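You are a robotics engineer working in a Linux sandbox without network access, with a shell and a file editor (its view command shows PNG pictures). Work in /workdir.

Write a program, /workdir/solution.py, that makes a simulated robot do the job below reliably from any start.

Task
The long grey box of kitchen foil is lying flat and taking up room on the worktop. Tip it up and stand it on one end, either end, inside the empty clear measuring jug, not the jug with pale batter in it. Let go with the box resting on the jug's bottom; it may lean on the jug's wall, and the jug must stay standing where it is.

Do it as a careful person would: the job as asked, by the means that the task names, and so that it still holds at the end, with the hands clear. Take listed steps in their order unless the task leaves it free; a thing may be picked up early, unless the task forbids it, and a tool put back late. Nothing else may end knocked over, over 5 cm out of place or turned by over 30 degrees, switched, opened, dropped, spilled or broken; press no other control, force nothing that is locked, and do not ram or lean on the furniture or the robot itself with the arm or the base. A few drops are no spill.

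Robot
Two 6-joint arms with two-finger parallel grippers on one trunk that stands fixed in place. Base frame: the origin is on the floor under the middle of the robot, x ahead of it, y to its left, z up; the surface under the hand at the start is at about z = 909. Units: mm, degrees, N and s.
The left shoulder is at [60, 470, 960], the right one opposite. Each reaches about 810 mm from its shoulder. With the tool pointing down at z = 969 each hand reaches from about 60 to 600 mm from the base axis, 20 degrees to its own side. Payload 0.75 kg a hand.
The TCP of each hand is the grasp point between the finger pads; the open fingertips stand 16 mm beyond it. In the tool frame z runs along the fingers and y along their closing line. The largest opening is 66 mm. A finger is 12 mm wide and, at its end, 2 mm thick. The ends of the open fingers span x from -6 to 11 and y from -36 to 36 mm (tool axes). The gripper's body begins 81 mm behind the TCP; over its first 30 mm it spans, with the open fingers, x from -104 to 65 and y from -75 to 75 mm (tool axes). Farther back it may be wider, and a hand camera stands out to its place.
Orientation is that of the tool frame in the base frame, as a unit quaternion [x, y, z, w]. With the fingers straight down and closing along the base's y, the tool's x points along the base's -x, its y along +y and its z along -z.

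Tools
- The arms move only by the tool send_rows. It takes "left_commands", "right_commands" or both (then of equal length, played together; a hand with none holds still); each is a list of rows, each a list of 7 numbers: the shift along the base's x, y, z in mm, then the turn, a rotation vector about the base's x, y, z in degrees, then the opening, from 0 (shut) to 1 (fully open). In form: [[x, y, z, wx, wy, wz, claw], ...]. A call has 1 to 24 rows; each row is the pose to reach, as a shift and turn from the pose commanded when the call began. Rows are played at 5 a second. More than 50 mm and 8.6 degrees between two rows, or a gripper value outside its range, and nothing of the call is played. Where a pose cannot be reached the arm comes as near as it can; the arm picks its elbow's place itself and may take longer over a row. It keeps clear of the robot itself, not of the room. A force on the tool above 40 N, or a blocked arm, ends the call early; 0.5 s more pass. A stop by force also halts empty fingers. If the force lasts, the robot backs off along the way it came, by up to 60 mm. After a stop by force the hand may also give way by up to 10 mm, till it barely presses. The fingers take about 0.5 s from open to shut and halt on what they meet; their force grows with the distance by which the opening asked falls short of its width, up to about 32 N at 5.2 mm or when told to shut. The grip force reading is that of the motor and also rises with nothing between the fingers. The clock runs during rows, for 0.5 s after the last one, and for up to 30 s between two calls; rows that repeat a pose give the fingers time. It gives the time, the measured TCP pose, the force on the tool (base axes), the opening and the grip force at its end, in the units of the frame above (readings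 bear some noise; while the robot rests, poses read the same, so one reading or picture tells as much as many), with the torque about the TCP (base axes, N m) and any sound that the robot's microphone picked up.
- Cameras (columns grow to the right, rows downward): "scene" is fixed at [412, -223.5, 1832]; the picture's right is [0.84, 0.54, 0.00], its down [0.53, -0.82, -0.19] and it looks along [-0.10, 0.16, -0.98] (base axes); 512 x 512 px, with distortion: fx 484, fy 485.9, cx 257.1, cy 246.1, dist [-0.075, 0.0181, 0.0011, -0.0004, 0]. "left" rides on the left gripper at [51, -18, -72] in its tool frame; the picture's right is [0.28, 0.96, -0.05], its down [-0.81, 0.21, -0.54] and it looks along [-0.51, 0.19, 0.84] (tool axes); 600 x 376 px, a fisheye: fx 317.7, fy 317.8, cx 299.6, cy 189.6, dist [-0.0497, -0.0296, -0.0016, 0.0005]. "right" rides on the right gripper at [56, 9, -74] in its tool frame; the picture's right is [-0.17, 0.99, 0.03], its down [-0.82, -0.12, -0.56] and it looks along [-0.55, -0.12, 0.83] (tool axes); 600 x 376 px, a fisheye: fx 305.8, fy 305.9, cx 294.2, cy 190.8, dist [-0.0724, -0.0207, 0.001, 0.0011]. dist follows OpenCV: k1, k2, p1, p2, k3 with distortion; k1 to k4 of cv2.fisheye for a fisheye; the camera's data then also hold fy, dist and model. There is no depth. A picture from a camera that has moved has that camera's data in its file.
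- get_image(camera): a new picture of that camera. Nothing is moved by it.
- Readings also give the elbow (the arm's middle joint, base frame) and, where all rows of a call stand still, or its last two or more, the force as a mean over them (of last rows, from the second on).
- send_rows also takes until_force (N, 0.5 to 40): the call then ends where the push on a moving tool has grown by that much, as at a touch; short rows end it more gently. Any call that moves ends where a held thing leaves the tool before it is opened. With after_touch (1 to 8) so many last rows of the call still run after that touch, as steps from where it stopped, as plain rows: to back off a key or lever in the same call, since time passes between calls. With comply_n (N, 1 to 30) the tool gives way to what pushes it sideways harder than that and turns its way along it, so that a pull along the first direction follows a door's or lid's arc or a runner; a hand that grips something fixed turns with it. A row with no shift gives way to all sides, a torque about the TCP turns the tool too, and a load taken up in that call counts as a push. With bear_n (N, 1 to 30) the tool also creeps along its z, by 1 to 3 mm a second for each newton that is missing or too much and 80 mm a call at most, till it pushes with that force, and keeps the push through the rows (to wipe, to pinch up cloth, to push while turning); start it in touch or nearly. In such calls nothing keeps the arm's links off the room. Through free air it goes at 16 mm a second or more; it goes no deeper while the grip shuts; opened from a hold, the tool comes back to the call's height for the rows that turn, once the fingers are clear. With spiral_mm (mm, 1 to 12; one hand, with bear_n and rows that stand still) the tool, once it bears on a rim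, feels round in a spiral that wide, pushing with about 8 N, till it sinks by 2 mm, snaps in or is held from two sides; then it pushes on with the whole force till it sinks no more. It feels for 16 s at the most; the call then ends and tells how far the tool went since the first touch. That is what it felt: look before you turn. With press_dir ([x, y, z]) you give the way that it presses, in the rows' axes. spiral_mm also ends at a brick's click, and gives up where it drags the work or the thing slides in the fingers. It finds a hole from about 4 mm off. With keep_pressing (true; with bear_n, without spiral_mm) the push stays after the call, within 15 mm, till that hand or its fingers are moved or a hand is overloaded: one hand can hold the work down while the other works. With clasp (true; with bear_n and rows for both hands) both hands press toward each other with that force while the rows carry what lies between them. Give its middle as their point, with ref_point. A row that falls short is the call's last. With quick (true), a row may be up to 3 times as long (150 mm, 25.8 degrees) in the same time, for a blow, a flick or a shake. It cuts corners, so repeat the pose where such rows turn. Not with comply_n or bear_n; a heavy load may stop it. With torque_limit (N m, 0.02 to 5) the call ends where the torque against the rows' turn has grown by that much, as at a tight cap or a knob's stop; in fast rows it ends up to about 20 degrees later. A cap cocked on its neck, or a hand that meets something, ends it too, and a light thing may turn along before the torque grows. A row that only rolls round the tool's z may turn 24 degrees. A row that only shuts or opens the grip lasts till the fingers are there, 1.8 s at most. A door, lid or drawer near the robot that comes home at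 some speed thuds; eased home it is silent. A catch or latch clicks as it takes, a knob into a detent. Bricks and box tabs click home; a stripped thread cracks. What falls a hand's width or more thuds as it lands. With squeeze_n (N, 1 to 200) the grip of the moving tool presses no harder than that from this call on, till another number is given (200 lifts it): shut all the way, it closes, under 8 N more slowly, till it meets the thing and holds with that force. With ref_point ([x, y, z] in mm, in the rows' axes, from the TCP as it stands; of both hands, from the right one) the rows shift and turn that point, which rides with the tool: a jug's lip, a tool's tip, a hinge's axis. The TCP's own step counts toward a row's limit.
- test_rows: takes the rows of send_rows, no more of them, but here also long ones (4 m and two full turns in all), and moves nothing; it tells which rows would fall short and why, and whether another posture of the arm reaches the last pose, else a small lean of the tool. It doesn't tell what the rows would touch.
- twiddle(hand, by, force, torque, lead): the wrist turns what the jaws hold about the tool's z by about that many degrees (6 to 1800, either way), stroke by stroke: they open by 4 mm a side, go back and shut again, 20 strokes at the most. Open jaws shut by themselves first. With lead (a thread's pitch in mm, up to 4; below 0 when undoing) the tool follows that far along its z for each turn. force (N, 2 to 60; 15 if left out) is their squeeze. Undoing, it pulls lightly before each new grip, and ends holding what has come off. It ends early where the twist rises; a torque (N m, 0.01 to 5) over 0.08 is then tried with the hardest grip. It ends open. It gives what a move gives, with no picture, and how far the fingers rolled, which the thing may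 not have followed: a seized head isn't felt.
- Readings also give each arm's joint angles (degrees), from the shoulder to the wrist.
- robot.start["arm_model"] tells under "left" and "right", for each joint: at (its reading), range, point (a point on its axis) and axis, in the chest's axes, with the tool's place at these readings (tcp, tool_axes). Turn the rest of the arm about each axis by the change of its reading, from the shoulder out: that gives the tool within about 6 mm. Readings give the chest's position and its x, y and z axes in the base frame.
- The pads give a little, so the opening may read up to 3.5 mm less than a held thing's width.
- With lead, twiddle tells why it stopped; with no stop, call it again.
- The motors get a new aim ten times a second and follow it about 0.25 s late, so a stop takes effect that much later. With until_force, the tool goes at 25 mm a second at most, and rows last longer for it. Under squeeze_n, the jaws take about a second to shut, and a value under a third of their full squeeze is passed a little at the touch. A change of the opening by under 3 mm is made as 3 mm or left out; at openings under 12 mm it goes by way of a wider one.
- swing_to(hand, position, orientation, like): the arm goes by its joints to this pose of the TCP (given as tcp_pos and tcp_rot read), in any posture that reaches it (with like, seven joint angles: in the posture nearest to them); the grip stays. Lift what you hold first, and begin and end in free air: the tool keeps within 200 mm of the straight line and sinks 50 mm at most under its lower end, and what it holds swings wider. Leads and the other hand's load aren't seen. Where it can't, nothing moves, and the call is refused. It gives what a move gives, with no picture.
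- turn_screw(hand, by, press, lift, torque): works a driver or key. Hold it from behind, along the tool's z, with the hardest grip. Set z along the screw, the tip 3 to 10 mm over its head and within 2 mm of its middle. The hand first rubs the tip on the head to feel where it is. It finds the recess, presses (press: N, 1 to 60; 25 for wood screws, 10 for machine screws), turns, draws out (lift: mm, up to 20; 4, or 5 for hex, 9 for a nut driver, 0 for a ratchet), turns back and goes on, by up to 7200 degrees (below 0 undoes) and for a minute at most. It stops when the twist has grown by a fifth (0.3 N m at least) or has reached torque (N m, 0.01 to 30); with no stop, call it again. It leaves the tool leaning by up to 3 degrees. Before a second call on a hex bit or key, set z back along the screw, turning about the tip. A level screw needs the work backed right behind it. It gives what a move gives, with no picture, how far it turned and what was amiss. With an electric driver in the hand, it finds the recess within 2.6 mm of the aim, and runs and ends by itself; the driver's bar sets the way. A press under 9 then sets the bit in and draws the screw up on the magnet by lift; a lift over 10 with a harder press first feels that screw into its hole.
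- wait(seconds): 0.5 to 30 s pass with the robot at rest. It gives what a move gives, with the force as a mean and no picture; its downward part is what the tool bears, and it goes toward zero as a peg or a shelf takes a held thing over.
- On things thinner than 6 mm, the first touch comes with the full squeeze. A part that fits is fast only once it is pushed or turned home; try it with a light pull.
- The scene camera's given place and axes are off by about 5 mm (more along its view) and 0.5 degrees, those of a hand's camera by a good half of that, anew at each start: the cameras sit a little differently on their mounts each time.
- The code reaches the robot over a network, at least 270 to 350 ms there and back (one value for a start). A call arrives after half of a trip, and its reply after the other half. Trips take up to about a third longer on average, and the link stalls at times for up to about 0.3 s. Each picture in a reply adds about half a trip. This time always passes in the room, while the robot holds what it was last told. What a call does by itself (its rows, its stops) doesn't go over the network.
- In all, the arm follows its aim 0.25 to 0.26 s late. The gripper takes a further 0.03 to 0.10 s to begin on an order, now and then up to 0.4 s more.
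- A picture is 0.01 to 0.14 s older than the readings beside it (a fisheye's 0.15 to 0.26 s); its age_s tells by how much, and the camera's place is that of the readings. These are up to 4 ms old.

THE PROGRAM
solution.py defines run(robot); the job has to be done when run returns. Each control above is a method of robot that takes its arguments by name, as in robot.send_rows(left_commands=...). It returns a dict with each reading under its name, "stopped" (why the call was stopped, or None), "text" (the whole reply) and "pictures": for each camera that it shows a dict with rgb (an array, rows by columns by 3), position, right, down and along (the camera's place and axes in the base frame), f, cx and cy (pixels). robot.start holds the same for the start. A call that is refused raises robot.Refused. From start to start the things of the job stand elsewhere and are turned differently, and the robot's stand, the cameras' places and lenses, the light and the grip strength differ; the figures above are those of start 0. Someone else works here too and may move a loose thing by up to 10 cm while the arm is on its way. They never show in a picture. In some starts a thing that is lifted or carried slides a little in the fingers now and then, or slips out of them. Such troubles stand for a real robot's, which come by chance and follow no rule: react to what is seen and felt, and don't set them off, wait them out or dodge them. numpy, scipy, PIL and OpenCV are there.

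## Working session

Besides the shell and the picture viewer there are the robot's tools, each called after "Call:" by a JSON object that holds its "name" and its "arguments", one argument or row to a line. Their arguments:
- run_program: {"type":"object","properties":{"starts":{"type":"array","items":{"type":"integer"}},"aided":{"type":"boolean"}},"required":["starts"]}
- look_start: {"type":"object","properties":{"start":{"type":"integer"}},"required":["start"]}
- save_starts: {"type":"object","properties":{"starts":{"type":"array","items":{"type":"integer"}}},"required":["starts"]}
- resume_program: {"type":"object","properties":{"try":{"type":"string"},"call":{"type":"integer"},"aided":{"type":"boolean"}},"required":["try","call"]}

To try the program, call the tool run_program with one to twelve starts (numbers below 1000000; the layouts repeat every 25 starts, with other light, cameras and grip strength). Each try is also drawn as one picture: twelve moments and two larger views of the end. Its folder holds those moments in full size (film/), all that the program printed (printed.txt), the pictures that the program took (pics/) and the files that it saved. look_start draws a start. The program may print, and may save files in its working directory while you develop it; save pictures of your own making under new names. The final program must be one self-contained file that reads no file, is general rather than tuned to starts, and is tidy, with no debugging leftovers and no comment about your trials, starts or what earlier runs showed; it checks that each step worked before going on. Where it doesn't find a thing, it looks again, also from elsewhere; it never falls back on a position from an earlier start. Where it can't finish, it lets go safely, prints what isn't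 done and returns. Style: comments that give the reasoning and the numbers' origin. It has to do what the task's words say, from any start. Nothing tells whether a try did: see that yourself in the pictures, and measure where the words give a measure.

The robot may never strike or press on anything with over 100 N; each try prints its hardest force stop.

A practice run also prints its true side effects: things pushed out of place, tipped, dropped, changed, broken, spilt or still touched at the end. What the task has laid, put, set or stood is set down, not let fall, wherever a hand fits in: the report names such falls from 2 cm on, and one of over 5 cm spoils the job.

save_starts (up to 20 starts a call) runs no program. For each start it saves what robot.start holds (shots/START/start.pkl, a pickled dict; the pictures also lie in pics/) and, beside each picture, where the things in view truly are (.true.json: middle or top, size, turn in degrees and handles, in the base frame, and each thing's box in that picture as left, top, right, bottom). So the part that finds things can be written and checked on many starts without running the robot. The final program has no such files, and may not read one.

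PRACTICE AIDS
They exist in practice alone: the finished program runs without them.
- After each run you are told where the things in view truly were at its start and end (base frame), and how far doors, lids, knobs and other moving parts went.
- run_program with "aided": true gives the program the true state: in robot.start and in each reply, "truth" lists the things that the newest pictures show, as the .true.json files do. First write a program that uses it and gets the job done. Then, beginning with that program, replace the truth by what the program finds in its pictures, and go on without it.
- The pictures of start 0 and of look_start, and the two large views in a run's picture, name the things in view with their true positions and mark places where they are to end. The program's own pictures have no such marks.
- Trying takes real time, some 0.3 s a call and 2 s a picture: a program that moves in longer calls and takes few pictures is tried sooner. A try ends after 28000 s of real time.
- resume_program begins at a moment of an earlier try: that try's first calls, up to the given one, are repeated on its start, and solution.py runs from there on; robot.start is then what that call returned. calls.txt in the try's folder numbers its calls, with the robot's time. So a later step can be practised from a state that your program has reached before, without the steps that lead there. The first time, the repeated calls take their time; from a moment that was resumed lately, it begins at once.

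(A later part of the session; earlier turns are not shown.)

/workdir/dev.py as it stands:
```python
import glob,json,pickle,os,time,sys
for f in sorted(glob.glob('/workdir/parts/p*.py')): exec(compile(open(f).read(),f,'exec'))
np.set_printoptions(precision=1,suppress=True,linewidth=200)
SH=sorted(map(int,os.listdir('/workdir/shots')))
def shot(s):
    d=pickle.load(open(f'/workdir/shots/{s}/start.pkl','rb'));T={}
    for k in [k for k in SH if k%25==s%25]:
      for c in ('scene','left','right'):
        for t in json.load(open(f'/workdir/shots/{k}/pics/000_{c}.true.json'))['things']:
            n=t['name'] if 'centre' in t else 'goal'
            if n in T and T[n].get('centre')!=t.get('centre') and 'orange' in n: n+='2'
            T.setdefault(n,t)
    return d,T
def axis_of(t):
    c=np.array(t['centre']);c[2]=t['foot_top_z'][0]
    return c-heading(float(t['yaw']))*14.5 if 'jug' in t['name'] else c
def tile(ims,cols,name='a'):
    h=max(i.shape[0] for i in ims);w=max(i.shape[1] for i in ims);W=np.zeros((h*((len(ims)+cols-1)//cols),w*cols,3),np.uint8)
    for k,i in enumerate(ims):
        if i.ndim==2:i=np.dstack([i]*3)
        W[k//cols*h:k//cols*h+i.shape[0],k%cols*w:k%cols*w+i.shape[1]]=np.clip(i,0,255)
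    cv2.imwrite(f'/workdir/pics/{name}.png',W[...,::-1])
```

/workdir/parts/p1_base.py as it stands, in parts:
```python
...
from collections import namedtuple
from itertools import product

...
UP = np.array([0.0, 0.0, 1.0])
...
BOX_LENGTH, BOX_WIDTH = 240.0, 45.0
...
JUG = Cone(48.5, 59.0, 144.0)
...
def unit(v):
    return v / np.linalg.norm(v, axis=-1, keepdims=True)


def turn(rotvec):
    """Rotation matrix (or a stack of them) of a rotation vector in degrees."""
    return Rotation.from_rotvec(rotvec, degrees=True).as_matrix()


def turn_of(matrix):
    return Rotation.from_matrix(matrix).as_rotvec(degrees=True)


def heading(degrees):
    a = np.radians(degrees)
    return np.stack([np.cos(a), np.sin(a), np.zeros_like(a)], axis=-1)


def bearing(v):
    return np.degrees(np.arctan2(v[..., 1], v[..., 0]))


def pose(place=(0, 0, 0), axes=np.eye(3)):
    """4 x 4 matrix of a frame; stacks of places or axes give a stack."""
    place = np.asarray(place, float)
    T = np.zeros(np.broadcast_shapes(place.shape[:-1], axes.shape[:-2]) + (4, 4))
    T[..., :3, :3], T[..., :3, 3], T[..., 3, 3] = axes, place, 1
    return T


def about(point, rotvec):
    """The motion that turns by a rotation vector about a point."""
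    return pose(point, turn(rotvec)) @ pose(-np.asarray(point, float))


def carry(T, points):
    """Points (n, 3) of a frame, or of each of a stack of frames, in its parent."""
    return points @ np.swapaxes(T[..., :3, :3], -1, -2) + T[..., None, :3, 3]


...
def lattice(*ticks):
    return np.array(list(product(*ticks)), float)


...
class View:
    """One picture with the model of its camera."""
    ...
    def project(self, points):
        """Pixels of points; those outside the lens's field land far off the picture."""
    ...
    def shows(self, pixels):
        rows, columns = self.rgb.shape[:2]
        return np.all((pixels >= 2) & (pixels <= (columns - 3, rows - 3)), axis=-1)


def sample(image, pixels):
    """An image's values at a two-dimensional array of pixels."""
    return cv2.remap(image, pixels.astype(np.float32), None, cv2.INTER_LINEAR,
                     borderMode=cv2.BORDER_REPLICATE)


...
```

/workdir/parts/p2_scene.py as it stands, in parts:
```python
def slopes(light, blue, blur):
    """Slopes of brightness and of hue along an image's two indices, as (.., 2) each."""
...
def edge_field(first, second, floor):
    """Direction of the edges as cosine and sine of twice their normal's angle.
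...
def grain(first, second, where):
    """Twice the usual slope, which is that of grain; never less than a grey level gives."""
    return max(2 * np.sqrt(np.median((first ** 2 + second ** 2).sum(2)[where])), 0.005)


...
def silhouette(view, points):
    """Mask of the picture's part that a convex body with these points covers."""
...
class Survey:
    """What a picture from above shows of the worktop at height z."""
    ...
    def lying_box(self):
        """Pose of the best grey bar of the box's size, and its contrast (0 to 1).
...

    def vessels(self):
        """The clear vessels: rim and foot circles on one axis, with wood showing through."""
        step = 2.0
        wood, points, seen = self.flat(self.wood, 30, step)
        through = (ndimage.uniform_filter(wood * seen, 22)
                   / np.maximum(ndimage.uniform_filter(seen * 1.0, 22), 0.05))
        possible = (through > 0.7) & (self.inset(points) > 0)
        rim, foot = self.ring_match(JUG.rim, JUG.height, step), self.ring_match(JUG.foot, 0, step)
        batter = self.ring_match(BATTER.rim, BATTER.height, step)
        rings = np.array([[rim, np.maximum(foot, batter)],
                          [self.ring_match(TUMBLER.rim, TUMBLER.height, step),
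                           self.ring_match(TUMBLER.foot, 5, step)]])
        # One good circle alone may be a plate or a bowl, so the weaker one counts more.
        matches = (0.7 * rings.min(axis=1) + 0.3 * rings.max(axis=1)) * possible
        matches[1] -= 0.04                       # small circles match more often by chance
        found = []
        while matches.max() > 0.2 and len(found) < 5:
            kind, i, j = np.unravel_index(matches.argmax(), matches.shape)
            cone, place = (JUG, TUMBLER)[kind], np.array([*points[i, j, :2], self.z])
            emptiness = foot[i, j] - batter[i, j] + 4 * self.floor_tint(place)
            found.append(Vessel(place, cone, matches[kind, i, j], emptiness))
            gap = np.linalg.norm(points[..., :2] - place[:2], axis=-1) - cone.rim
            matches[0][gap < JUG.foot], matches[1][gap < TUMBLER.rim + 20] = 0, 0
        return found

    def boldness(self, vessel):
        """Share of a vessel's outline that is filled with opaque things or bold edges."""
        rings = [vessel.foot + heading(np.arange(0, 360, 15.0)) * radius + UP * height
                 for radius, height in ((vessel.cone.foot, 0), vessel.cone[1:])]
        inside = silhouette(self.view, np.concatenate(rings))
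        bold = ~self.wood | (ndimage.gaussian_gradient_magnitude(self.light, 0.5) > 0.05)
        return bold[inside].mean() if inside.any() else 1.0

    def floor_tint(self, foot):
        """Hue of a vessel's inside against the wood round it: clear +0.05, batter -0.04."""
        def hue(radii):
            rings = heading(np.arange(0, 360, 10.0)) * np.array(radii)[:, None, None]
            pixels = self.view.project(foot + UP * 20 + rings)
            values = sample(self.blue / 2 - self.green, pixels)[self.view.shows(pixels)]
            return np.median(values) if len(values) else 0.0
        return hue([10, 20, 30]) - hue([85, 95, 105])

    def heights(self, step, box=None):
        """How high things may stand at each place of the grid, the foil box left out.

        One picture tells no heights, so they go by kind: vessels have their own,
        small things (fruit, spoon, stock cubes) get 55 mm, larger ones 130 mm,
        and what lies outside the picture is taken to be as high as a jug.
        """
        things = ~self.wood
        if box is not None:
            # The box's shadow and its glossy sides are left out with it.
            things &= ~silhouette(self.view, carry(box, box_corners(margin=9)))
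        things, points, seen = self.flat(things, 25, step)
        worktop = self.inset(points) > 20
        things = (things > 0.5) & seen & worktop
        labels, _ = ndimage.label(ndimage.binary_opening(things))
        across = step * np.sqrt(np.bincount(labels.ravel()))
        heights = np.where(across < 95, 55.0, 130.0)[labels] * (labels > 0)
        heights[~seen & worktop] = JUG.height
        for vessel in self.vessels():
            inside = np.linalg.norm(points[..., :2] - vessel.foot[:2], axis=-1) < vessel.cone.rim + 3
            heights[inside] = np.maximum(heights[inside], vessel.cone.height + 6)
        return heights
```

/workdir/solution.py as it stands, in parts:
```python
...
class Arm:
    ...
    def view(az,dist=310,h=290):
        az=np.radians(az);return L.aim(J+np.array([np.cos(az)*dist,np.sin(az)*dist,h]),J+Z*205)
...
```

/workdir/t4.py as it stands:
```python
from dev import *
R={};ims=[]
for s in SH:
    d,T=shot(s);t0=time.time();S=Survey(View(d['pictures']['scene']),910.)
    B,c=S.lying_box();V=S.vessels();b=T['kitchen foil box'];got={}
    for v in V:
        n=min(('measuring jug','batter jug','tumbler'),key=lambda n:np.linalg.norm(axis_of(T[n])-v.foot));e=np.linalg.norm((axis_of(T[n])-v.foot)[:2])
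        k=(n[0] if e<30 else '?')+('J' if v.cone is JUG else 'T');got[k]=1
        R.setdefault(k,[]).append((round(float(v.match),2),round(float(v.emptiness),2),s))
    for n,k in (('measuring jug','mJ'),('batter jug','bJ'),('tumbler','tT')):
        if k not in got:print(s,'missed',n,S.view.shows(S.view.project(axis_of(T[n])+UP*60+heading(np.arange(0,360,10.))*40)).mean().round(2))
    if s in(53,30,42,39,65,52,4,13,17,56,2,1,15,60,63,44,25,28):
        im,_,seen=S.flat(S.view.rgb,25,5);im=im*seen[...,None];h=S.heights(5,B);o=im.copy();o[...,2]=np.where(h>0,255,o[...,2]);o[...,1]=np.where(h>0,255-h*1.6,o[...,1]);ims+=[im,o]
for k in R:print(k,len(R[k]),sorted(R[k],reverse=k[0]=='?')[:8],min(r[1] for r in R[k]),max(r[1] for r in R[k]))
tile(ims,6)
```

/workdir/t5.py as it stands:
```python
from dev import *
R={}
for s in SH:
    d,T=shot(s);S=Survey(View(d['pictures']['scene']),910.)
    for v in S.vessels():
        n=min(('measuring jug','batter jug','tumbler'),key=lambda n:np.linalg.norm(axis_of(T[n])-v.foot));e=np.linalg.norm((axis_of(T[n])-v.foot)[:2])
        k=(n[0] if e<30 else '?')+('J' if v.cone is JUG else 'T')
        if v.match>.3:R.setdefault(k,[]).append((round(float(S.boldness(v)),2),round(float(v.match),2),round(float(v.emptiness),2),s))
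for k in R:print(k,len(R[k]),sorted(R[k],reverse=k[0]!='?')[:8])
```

```bash
cd /workdir; python3 - <<'E'
p='parts/p2_scene.py';s=open(p).read()
a=s.index('    def boldness');b=s.index('    def floor_tint')
s=s[:a]+'''    def wall_match(self, foot):
        """Correlation with an empty jug's look: dimmed wherever the view passes its wall."""
        circle = heading(np.arange(0, 360, 10.0))
        floor, mouth = foot + circle * JUG.foot, foot + circle * JUG.rim + UP * JUG.height
        whole = silhouette(self.view, np.concatenate([floor, mouth]))
        wall = whole & ~(silhouette(self.view, floor) & silhouette(self.view, mouth))
        near = ndimage.binary_dilation(whole, iterations=4) & self.wood
        if (wall & near).sum() < 50:
            return 0.0
        return -np.corrcoef(self.light[near], wall[near])[0, 1]

'''+s[b:]
open(p,'w').write(s)
E
sed -i "s/S.boldness(v)/S.wall_match(v.foot)/; s/reverse=k\[0\]!='?'/reverse=k[0]=='?'/" t5.py; python3 t5.py | grep -v tT
```

```text
mJ 60 [(0.36, 0.47, 0.38, 63), (0.42, 0.62, 0.7, 8), (0.46, 0.56, 0.52, 10), (0.46, 0.58, 0.73, 27), (0.5, 0.66, 0.79, 36), (0.51, 0.57, 0.81, 2), (0.51, 0.61, 0.84, 40), (0.53, 0.53, 0.48, 30)]
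bJ 58 [(-0.28, 0.46, -0.35, 50), (-0.15, 0.43, -0.2, 51), (-0.1, 0.51, -0.3, 1), (0.0, 0.48, -0.39, 15), (0.03, 0.53, -0.37, 60), (0.05, 0.52, -0.31, 35), (0.07, 0.59, -0.57, 16), (0.1, 0.31, -0.41, 42)]
?J 12 [(0.33, 0.32, -0.51, 8), (0.31, 0.39, 0.37, 19), (0.24, 0.43, 0.07, 3), (0.21, 0.45, 0.39, 66), (0.18, 0.36, 0.39, 14), (0.17, 0.4, 0.24, 35), (0.16, 0.34, -0.5, 36), (0.15, 0.42, 0.27, 41)]
```

```bash
cd /workdir; python3 - <<'E'
p='parts/p2_scene.py';s=open(p).read()
s=s.replace('''    def wall_match(self''','''    def empty_jug(self):
        """Foot of the empty jug, or None.  The batter jug has a third circle and a yellower inside."""
        jugs = [(v.match + v.emptiness + self.wall_match(v.foot), v.foot) for v in self.vessels
                if v.cone is JUG and v.match > 0.35 and v.emptiness > 0.2]
        merit, foot = max(jugs, key=lambda pair: pair[0], default=(0, None))
        return foot if merit > 1.0 else None

    def wall_match(self''').replace("    def vessels(self):","    @cached_property\n    def vessels(self):").replace("self.vessels()","self.vessels")
open(p,'w').write(s)
p='parts/p1_base.py';s=open(p).read()
s=s.replace("from itertools","from functools import cached_property\nfrom itertools")
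open(p,'w').write(s)
E
sed -i 's/S.vessels()/S.vessels/' t4.py t5.py
cat > parts/p3_fit.py <<'E'

# ---------------------------------------------------------------- fitting outlines to pictures

# An outline is an array (2, n, 3): points on a thing's edges, and points 1 mm farther along them.

def line_outline(a, b, spacing):
    count = max(2, int(np.linalg.norm(b - a) / spacing))
    points = a + (b - a) * (np.arange(count)[:, None] + 0.5) / count
    return np.stack([points, points + unit(b - a)])


def box_outline(box, eye, only=None):
    """The box's edges that show from the eye, or just those of the face with the normal 'only'."""
    half = np.array([BOX_LENGTH, BOX_WIDTH, BOX_WIDTH]) / 2
    eye = carry(np.linalg.inv(box), eye[None])[0]
    lines = []
    for along in range(3):
        others = [k for k in range(3) if k != along]
        for signs in product((-1, 1), repeat=2):
            normals = np.eye(3)[others] * np.array(signs)[:, None]
            wanted = normals @ eye > half[others] if only is None else normals @ only > 0.5
            if wanted.any():
                middle, reach = normals.sum(axis=0) * half, np.eye(3)[along] * half
                lines.append(line_outline(middle - reach, middle + reach, 2.5 if along else 5))
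    return np.concatenate(lines, axis=1)


def jug_outline(eye):
    """Rim, foot and flanks of a jug that stands at the origin, as they show from the eye."""
    angles = np.arange(0, 360, 6.0)
    lines = []
    for radius, height in ((JUG.foot, 1.0), (JUG.rim, JUG.height)):
        points = heading(angles) * radius + UP * height
        lines.append(np.stack([points, points + heading(angles + 90)]))
    # A flank is where the line of sight touches the cone, continued up to the eye's height.
    radius = JUG.foot + (JUG.rim - JUG.foot) * eye[2] / JUG.height
    aside = np.degrees(np.arccos(min(1, radius / np.hypot(*eye[:2]))))
    for way in heading(bearing(eye) + np.array([-aside, aside])):
        lines.append(line_outline(way * (JUG.foot + 0.5), way * (JUG.rim + 1) + UP * JUG.height, 4))
    return np.concatenate(lines, axis=1)


class Edges:
    """The edges of a picture, for finding and fitting the outline of a known thing."""

    def __init__(self, view):
        self.view = view
        self.down, self.right = slopes(view.light, view.blue, 1.0)
        self.grain = grain(self.down, self.right, view.light > np.median(view.light))
        self.field = edge_field(self.right, self.down, self.grain)

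    def trace(self, outline, poses):
        """Pixels of an outline and its normals there."""
        pixels, ahead = (self.view.project(carry(poses, points)) for points in outline)
        along = unit(ahead - pixels + 1e-9)
        return pixels, np.stack([along[..., 1], -along[..., 0]], axis=-1)

    def match(self, outline, poses, blur=0.0):
        """How well the outline lies on edges (at most 1) in each of a stack of poses."""
        field = cv2.GaussianBlur(self.field, (0, 0), blur) if blur else self.field
        matches = []
        for part in np.array_split(poses, 1 + len(poses) // 1000):
            pixels, normal = self.trace(outline, part)
            x, y, found = normal[..., 0], normal[..., 1], sample(field, pixels)
            agree = found[..., 0] * (x * x - y * y) + found[..., 1] * 2 * x * y
            seen = self.view.shows(pixels)
            matches.append((agree * seen).sum(axis=1) / np.maximum(seen.sum(axis=1), 0.5 * x.shape[1]))
        return np.concatenate(matches)

    def offsets(self, pixels, normal, reach):
        """For each pixel, how far along its normal the best near edge lies, and how clear it is."""
        steps = np.arange(-reach, reach + 0.1, 0.25)
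        line = pixels[:, None] + steps[:, None] * normal[:, None]
        side = normal[:, None, ::-1] * (1, -1)
        rise = sum(sample(self.right, line + k * side) * normal[:, None, :1]
                   + sample(self.down, line + k * side) * normal[:, None, 1:] for k in (-2, 0, 2))
        rise = np.linalg.norm(rise, axis=-1) / 3
        peak = np.zeros(rise.shape, bool)
        peak[:, 1:-1] = (rise[:, 1:-1] >= rise[:, :-2]) & (rise[:, 1:-1] > rise[:, 2:])
        clear = peak * rise / (rise + 1.5 * self.grain) * (rise > 0.6 * self.grain)
        best = (clear * np.exp(-0.5 * (steps / reach) ** 2)).argmax(axis=1)
        return steps[best], clear[np.arange(len(best)), best] * self.view.shows(pixels)

    def fit(self, outline, place, spread, x, reaches=(8, 6, 4, 3, 2.5, 2.5)):
        """Tune the numbers x, each about zero with the given spread, till place(x) lies on edges."""
        x, spread = np.array(x, float), np.array(spread, float)
        for reach in reaches:
            pixels, normal = self.trace(outline, place(x))
            offset, clear = self.offsets(pixels, normal, reach)
            nudged = np.array([place(x + nudge) for nudge in np.diag(spread) * 1e-3])
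            moved = self.view.project(carry(nudged, outline[0])) - pixels
            slope = np.where(np.abs(moved).max(axis=(0, 2)) < 10, (moved * normal).sum(axis=-1), 0).T * 1e3
            step = np.zeros(len(x))
            for slack in (reach, reach / 2, reach / 4, reach / 4):
                # Points count less the farther they lie from what the others agree on.
                weight = 0.3 * clear / (1 + ((offset - slope @ step) / slack) ** 2) ** 2
                step = np.linalg.solve((slope.T * weight) @ slope + np.eye(len(x)),
                                       (slope.T * weight) @ offset - x / spread)
            x += step * spread
        return x

    def find(self, outline, place, spread, guesses, blur, tries=6):
        """Fit from the best few of many guesses; returns the best numbers and their match."""
        def doubt(x):
            return 0.004 * ((x / spread) ** 2).sum(axis=-1)
        poses = place(guesses)
        merit = self.match(outline, poses, blur) - 0.5 * doubt(guesses)
        marks = self.view.project(carry(poses, outline[0, ::16]))
        fits = []
        for _ in range(tries):
            k = merit.argmax()
            fits.append(self.fit(outline, place, spread, guesses[k], np.array([2.5, 2, 1.5, 1.2, 1.2]) * blur))
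            away = np.linalg.norm(marks - marks[k], axis=-1)[:, self.view.shows(marks[k])]
            merit[away.max(axis=1, initial=0) < 3 * blur] = -1
        fits = np.array(fits)
        matches = self.match(outline, place(fits))
        best = (matches - doubt(fits)).argmax()
        return fits[best], matches[best]


def nudge(x):
    """The small motion (or stack of them) given by a shift and a rotation vector."""
    return pose(x[..., :3], turn(x[..., 3:6]))


def stretch(share):
    """Lengthens the box by a share, as a factor to its pose."""
    return np.eye(4) + np.asarray(share)[..., None, None] * np.diag([1.0, 0, 0, 0])


def fit_lying_box(view, z, near, front):
    """Pose and length of the box that lies near a place, from a hand camera; None if not there.

    The pose carries the same error as the readings of that hand, which is what a grasp needs.
    """
    area = (near[0] - 260, near[0] + 260, near[1] - 260, near[1] + 260)
    rough, contrast = Survey(view, z, area, front).lying_box()
    edges, outline = Edges(view), box_outline(rough, view.eye, only=UP)

    def place(x):
        # Shift and turn on the worktop, height, the error of the camera's tilt, length.
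        zero = np.zeros(x.shape[:-1] + (1,))
        tilt = about(view.eye, np.concatenate([x[..., 4:6], zero], axis=-1))
        # A change of height slides the box along the line of sight, so it stays put in the picture.
        sight = (view.eye - rough[:3, 3]) / (view.eye - rough[:3, 3])[2]
        shift = np.concatenate([x[..., :2], zero], axis=-1) + x[..., 3:4] * sight
        return pose(rough[:3, 3] + shift, tilt[..., :3, :3] @ turn(x[..., 2:3] * UP) @ rough[:3, :3]) @ stretch(x[..., 6])
    spread = np.array([20, 20, 5, 10, 3.5, 3.5, 0.015])
    along, across = rough[:2, 0], rough[:2, 1]
    guesses = lattice(np.arange(-16, 17, 2), np.arange(-4, 5, 2), (-2, 0, 2), np.arange(-16, 17, 8), (0,), (-5, -2.5, 0, 2.5, 5), (0,))
    guesses[:, :2] = guesses[:, :2] @ [along, across]
    guesses[:, 4:6] = guesses[:, 4:6] @ [along, across]
    x, match = edges.find(outline, place, spread, guesses, blur=3)
    return place(x) @ stretch(-x[6] / (1 + x[6])), BOX_LENGTH * (1 + x[6]), contrast, match

E
cat >> dev.py <<'E'
def log(r): return pickle.load(open(f'/workdir/runs/{r}/log.pkl','rb'))[0]
def tr(rep,name='kitchen foil box',key='centre'):
    return next((t for t in rep['truth'] if t['name']==name and key in t),None)
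def tool(rep,side='right'): return pose(rep[side+'_tcp_pos'],Rotation.from_quat(rep[side+'_tcp_rot']).as_matrix())
def draw(v,items,im=None):
    im=np.ascontiguousarray(v.rgb).astype(np.uint8) if im is None else im
    for P,col in items:
        for p in v.project(P):
            if p[0]>-1e3:cv2.circle(im,(int(round(p[0])),int(round(p[1]))),1,col,-1)
    return im
E
cat > t6.py <<'E'
from dev import *
ims=[]
for r in ['002_start0']+['003_start%d'%k for k in range(1,7)]+['004_start2','004_start13']:
    d,T=shot(int(r.split('start')[1]));S=Survey(View(d['pictures']['scene']),910.)
    for e in log(r):
        if e[0] in('high','hover') and e[1]=='right':
            v=View(e[2]['pictures']['right']);b=tr(e[2]);t0=time.time()
            B,L,c,m=fit_lying_box(v,910.,np.array(b['centre']),S.front)
            Bt=pose(b['centre'],turn(UP*b['yaw']));g=np.array([[70,0,0.]])
            print(r,e[0],'err at grip',(carry(B,g)-carry(Bt,g))[0],'rot',turn_of(B[:3,:3]@Bt[:3,:3].T),'L %.1f c %.2f m %.2f t %.1f'%(L,c,m,time.time()-t0))
            ims.append(cv2.resize(draw(v,[(carry(B@stretch(L/240-1),box_outline(B,v.eye,UP)[0]),(255,0,0))])[:,150:450],None,fx=.9,fy=.9,interpolation=cv2.INTER_AREA))
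tile(ims,6)
E
python3 t6.py
```

```text
Traceback (most recent call last):
  File "/workdir/t6.py", line 6, in <module>
    if e[0] in('high','hover') and e[1]=='right':
       ~^^^
KeyError: 0
```

View /workdir/pics/a.png

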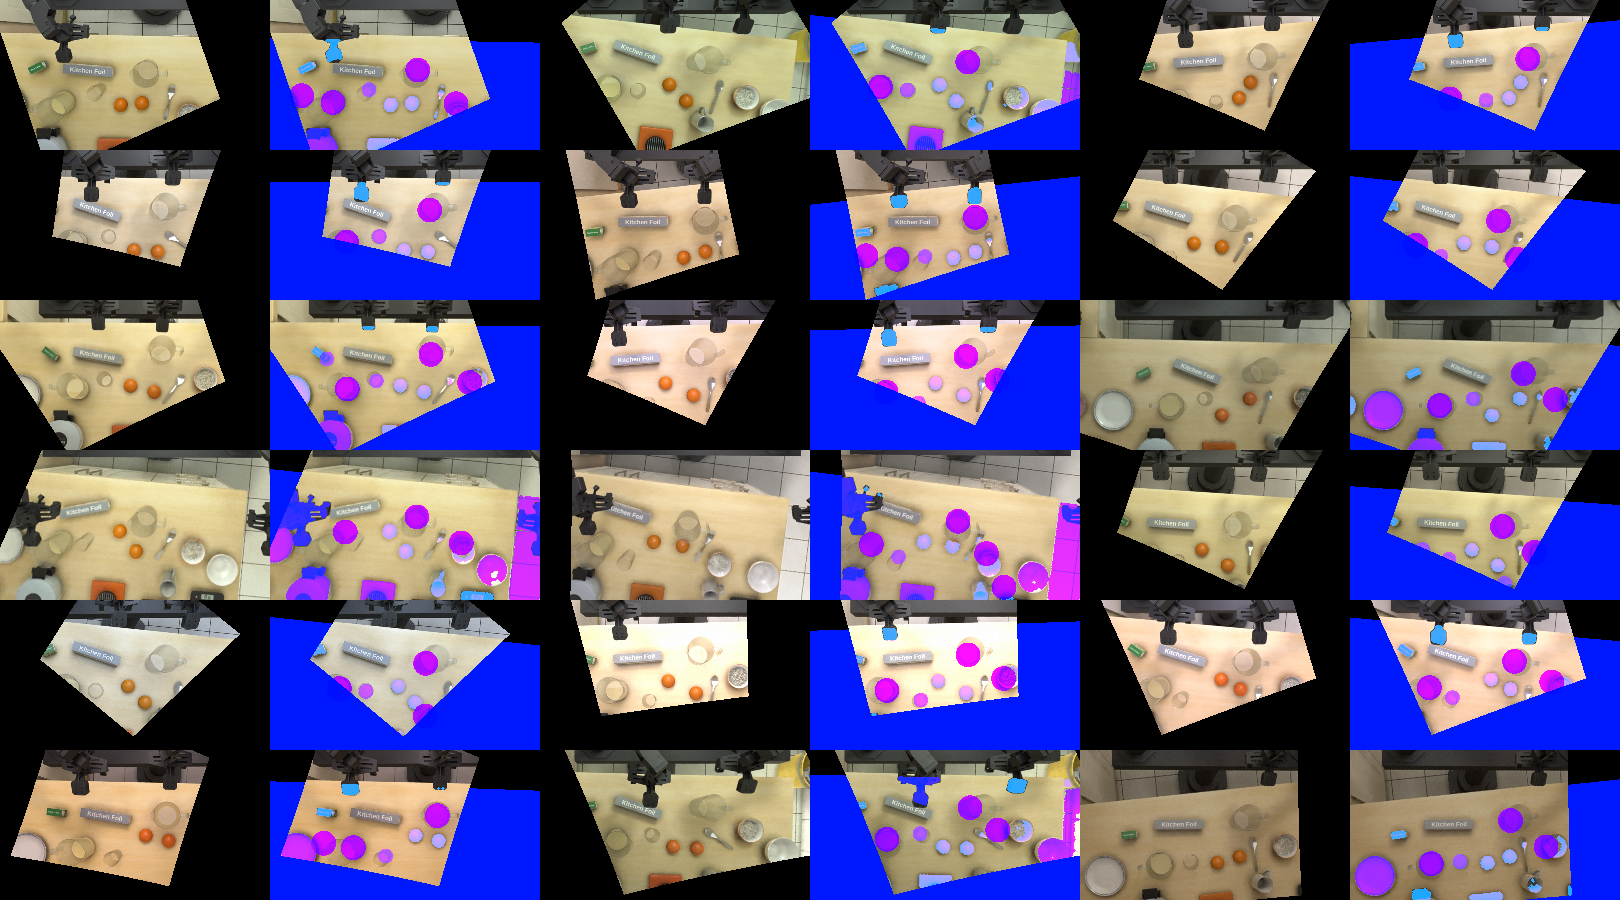

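```bash
cd /workdir; sed -i "s|^def log(r):.*|def log(r):\n    L=pickle.load(open(f'/workdir/runs/{r}/log.pkl','rb'));return L[0] if isinstance(L,tuple) else L|" dev.py; python3 t6.py
```

```text
002_start0 high err at grip [-6.9  6.6 -1.6] rot [1.  0.8 0.2] L 240.1 c 0.91 m 0.95 t 0.2
002_start0 hover err at grip [-4.2  2.7  0.4] rot [ 1.5  0.6 -1.1] L 240.7 c 0.90 m 0.93 t 0.2
003_start1 high err at grip [ -5.8 -12.1  -2.6] rot [-2.8  0.5  0.3] L 240.4 c 0.94 m 0.93 t 0.2
003_start1 hover err at grip [ 0.2 -6.6 -0.2] rot [-3.3  0.   1.3] L 241.7 c 0.88 m 0.93 t 0.2
003_start2 high err at grip [-3.3  6.9 -3.5] rot [ 1.1  0.6 -0.6] L 240.0 c 0.85 m 0.94 t 0.2
003_start2 hover err at grip [-2.3  3.6 -1.1] rot [ 2.3  0.3 -2.2] L 241.0 c 0.91 m 0.95 t 0.2
003_start3 high err at grip [-2.8  9.5  0.7] rot [ 0.7 -0.3 -2.5] L 240.5 c 0.90 m 0.95 t 0.2
003_start3 hover err at grip [-3.4  7.6  2.7] rot [ 1.  -0.8 -2.7] L 241.5 c 0.90 m 0.95 t 0.2
003_start4 high err at grip [ 5.7 -7.4 -0.9] rot [-0.8  0.2 -5. ] L 240.5 c 0.93 m 0.92 t 0.2
003_start4 hover err at grip [ 0.5 -2.5  0.3] rot [-0.4 -0.4 -4.7] L 241.2 c 0.94 m 0.95 t 0.2
003_start5 high err at grip [ -1.  -10.4  -3.5] rot [-1.3  2.3 -1.1] L 241.4 c 0.86 m 0.86 t 0.2
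003_start5 hover err at grip [ -0.7 -10.2  -3.5] rot [-2.3  0.5 -1.2] L 239.9 c 0.93 m 0.91 t 0.2
003_start6 high err at grip [-4.9  8.7  4.6] rot [2.  0.7 4.8] L 239.9 c 0.95 m 0.94 t 0.2
003_start6 hover err at grip [  61.9 -179.     2. ] rot [ 7.6  0.2 37.5] L 239.6 c 0.50 m 0.48 t 0.2
004_start2 hover err at grip [-2.8  0.8 -1.1] rot [ 2.6  0.4 -2.3] L 240.0 c 0.87 m 0.94 t 0.2
004_start13 hover err at grip [-8.1  3.   3.2] rot [2.3 0.9 1.7] L 241.0 c 0.84 m 0.95 t 0.2
```

```bash
cd /workdir && ls && cat parts/p1_base.py
```

```text
dev.py
expbase.py
je.py
kin.py
mont.py
parts
pics
runs
shots
show.py
solution.py
start0
t1.py
t2.py
t3.py
t4.py
t5.py
t6.py
tab.py
"""Stand the kitchen foil box on one end inside the empty measuring jug.

One hand takes the box near an end, tips it up over its other end and lowers it
into the jug.  The scene camera maps the worktop, the working hand's camera
guides the grasp and watches the hold, and the idle hand's camera measures the
box's lower end against the jug's mouth: a tool that is read 2 to 6 degrees
wrong would otherwise use up the 25 mm of play there.

Units are mm, degrees and N.  Places are in the base frame unless said otherwise.
"""
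from collections import namedtuple
from functools import cached_property
from itertools import product

import cv2
import numpy as np
from scipy import ndimage
from scipy.spatial.transform import Rotation

UP = np.array([0.0, 0.0, 1.0])

# Nominal sizes of the things.  The fits let them vary by some percent.
BOX_LENGTH, BOX_WIDTH = 240.0, 45.0
Cone = namedtuple("Cone", "foot rim height")     # two radii and the height
JUG = Cone(48.5, 59.0, 144.0)
TUMBLER = Cone(26.0, 34.0, 98.0)
BATTER = Cone(47.0, 49.5, 40.0)
JUG_FLOOR = 4.0                                  # thickness of the jug's bottom
WORKTOP_GUESS = 910.0                            # the robot's stand varies by 10 mm about it

# The part of the room that the arms reach over: (x from, x to, y from, y to).
AREA = (150.0, 900.0, -750.0, 600.0)


class Trouble(Exception):
    """A step did not work; the text says which."""


# ---------------------------------------------------------------- geometry

def unit(v):
    return v / np.linalg.norm(v, axis=-1, keepdims=True)


def turn(rotvec):
    """Rotation matrix (or a stack of them) of a rotation vector in degrees."""
    return Rotation.from_rotvec(rotvec, degrees=True).as_matrix()


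def turn_of(matrix):
    return Rotation.from_matrix(matrix).as_rotvec(degrees=True)


def heading(degrees):
    a = np.radians(degrees)
    return np.stack([np.cos(a), np.sin(a), np.zeros_like(a)], axis=-1)


def bearing(v):
    return np.degrees(np.arctan2(v[..., 1], v[..., 0]))


def pose(place=(0, 0, 0), axes=np.eye(3)):
    """4 x 4 matrix of a frame; stacks of places or axes give a stack."""
    place = np.asarray(place, float)
    T = np.zeros(np.broadcast_shapes(place.shape[:-1], axes.shape[:-2]) + (4, 4))
    T[..., :3, :3], T[..., :3, 3], T[..., 3, 3] = axes, place, 1
    return T


def about(point, rotvec):
    """The motion that turns by a rotation vector about a point."""
    return pose(point, turn(rotvec)) @ pose(-np.asarray(point, float))


def carry(T, points):
    """Points (n, 3) of a frame, or of each of a stack of frames, in its parent."""
    return points @ np.swapaxes(T[..., :3, :3], -1, -2) + T[..., None, :3, 3]


def apart(A, B):
    """Distance and angle between two poses."""
    return (np.linalg.norm(A[:3, 3] - B[:3, 3]),
            np.linalg.norm(turn_of(A[:3, :3] @ B[:3, :3].T)))


def straight(A, B, mm, degrees):
    """Poses from A (left out) to B, no more than the given steps apart."""
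    far, angle = apart(A, B)
    count = max(1, int(np.ceil(max(far / mm, angle / degrees))))
    share = np.arange(1, count + 1)[:, None] / count
    return pose(A[:3, 3] + share * (B[:3, 3] - A[:3, 3]),
                turn(share * turn_of(B[:3, :3] @ A[:3, :3].T)) @ A[:3, :3])


def lattice(*ticks):
    return np.array(list(product(*ticks)), float)


# ---------------------------------------------------------------- cameras

class View:
    """One picture with the model of its camera."""

    def __init__(self, shot):
        self.rgb = np.asarray(shot["rgb"], np.float32)
        axes = np.column_stack([shot["right"], shot["down"], shot["along"]])
        self.pose = pose(shot["position"], Rotation.from_matrix(axes).as_matrix())
        self.focal = np.array([shot["f"], shot.get("fy", shot["f"])])
        self.centre = np.array([shot["cx"], shot["cy"]])
        self.dist = np.asarray(shot.get("dist", np.zeros(5)), float)
        self.fisheye = shot.get("model") == "fisheye"
        # In logarithms, exposure and colour cast are mere offsets.  The 12 grey
        # levels that are added keep the grain of dark parts from blowing up.
        self.log = np.log(self.rgb + 12)
        self.light = self.log.mean(axis=2)
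        self.blue = self.log[..., 2] - self.log[..., 0]
        self.green = self.log[..., 1] - (self.log[..., 0] + self.log[..., 2]) / 2

    @property
    def eye(self):
        return self.pose[:3, 3]

    def project(self, points):
        """Pixels of points; those outside the lens's field land far off the picture."""
        local = (points - self.eye) @ self.pose[:3, :3]
        x, y, z = local[..., 0], local[..., 1], local[..., 2]
        if self.fisheye:
            k1, k2, k3, k4 = self.dist[:4]
            radius = np.hypot(x, y) + 1e-9
            angle = np.arctan2(radius, z)
            s = angle * angle
            gain = angle * (1 + s * (k1 + s * (k2 + s * (k3 + s * k4)))) / radius
            u, v, seen = x * gain, y * gain, angle < 1.0     # the image circle ends there
        else:
            k1, k2, p1, p2, k3 = self.dist
            x, y = x / np.maximum(z, 1), y / np.maximum(z, 1)
            s = x * x + y * y
            gain = 1 + s * (k1 + s * (k2 + s * k3))
            u = x * gain + 2 * p1 * x * y + p2 * (s + 2 * x * x)
            v = y * gain + 2 * p2 * x * y + p1 * (s + 2 * y * y)
            seen = s < 2                                     # the polynomial folds back beyond
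        return np.where(seen[..., None], np.stack([u, v], -1) * self.focal + self.centre, -1e4)

    def shows(self, pixels):
        rows, columns = self.rgb.shape[:2]
        return np.all((pixels >= 2) & (pixels <= (columns - 3, rows - 3)), axis=-1)


def sample(image, pixels):
    """An image's values at a two-dimensional array of pixels."""
    return cv2.remap(image, pixels.astype(np.float32), None, cv2.INTER_LINEAR,
                     borderMode=cv2.BORDER_REPLICATE)


def level_grid(z, step, area=AREA):
    """Points of a level plane, indexed by x, then y."""
    x, y = np.meshgrid(np.arange(area[0], area[1], step), np.arange(area[2], area[3], step),
                       indexing="ij")
    return np.stack([x, y, np.full_like(x, z)], axis=-1)
```

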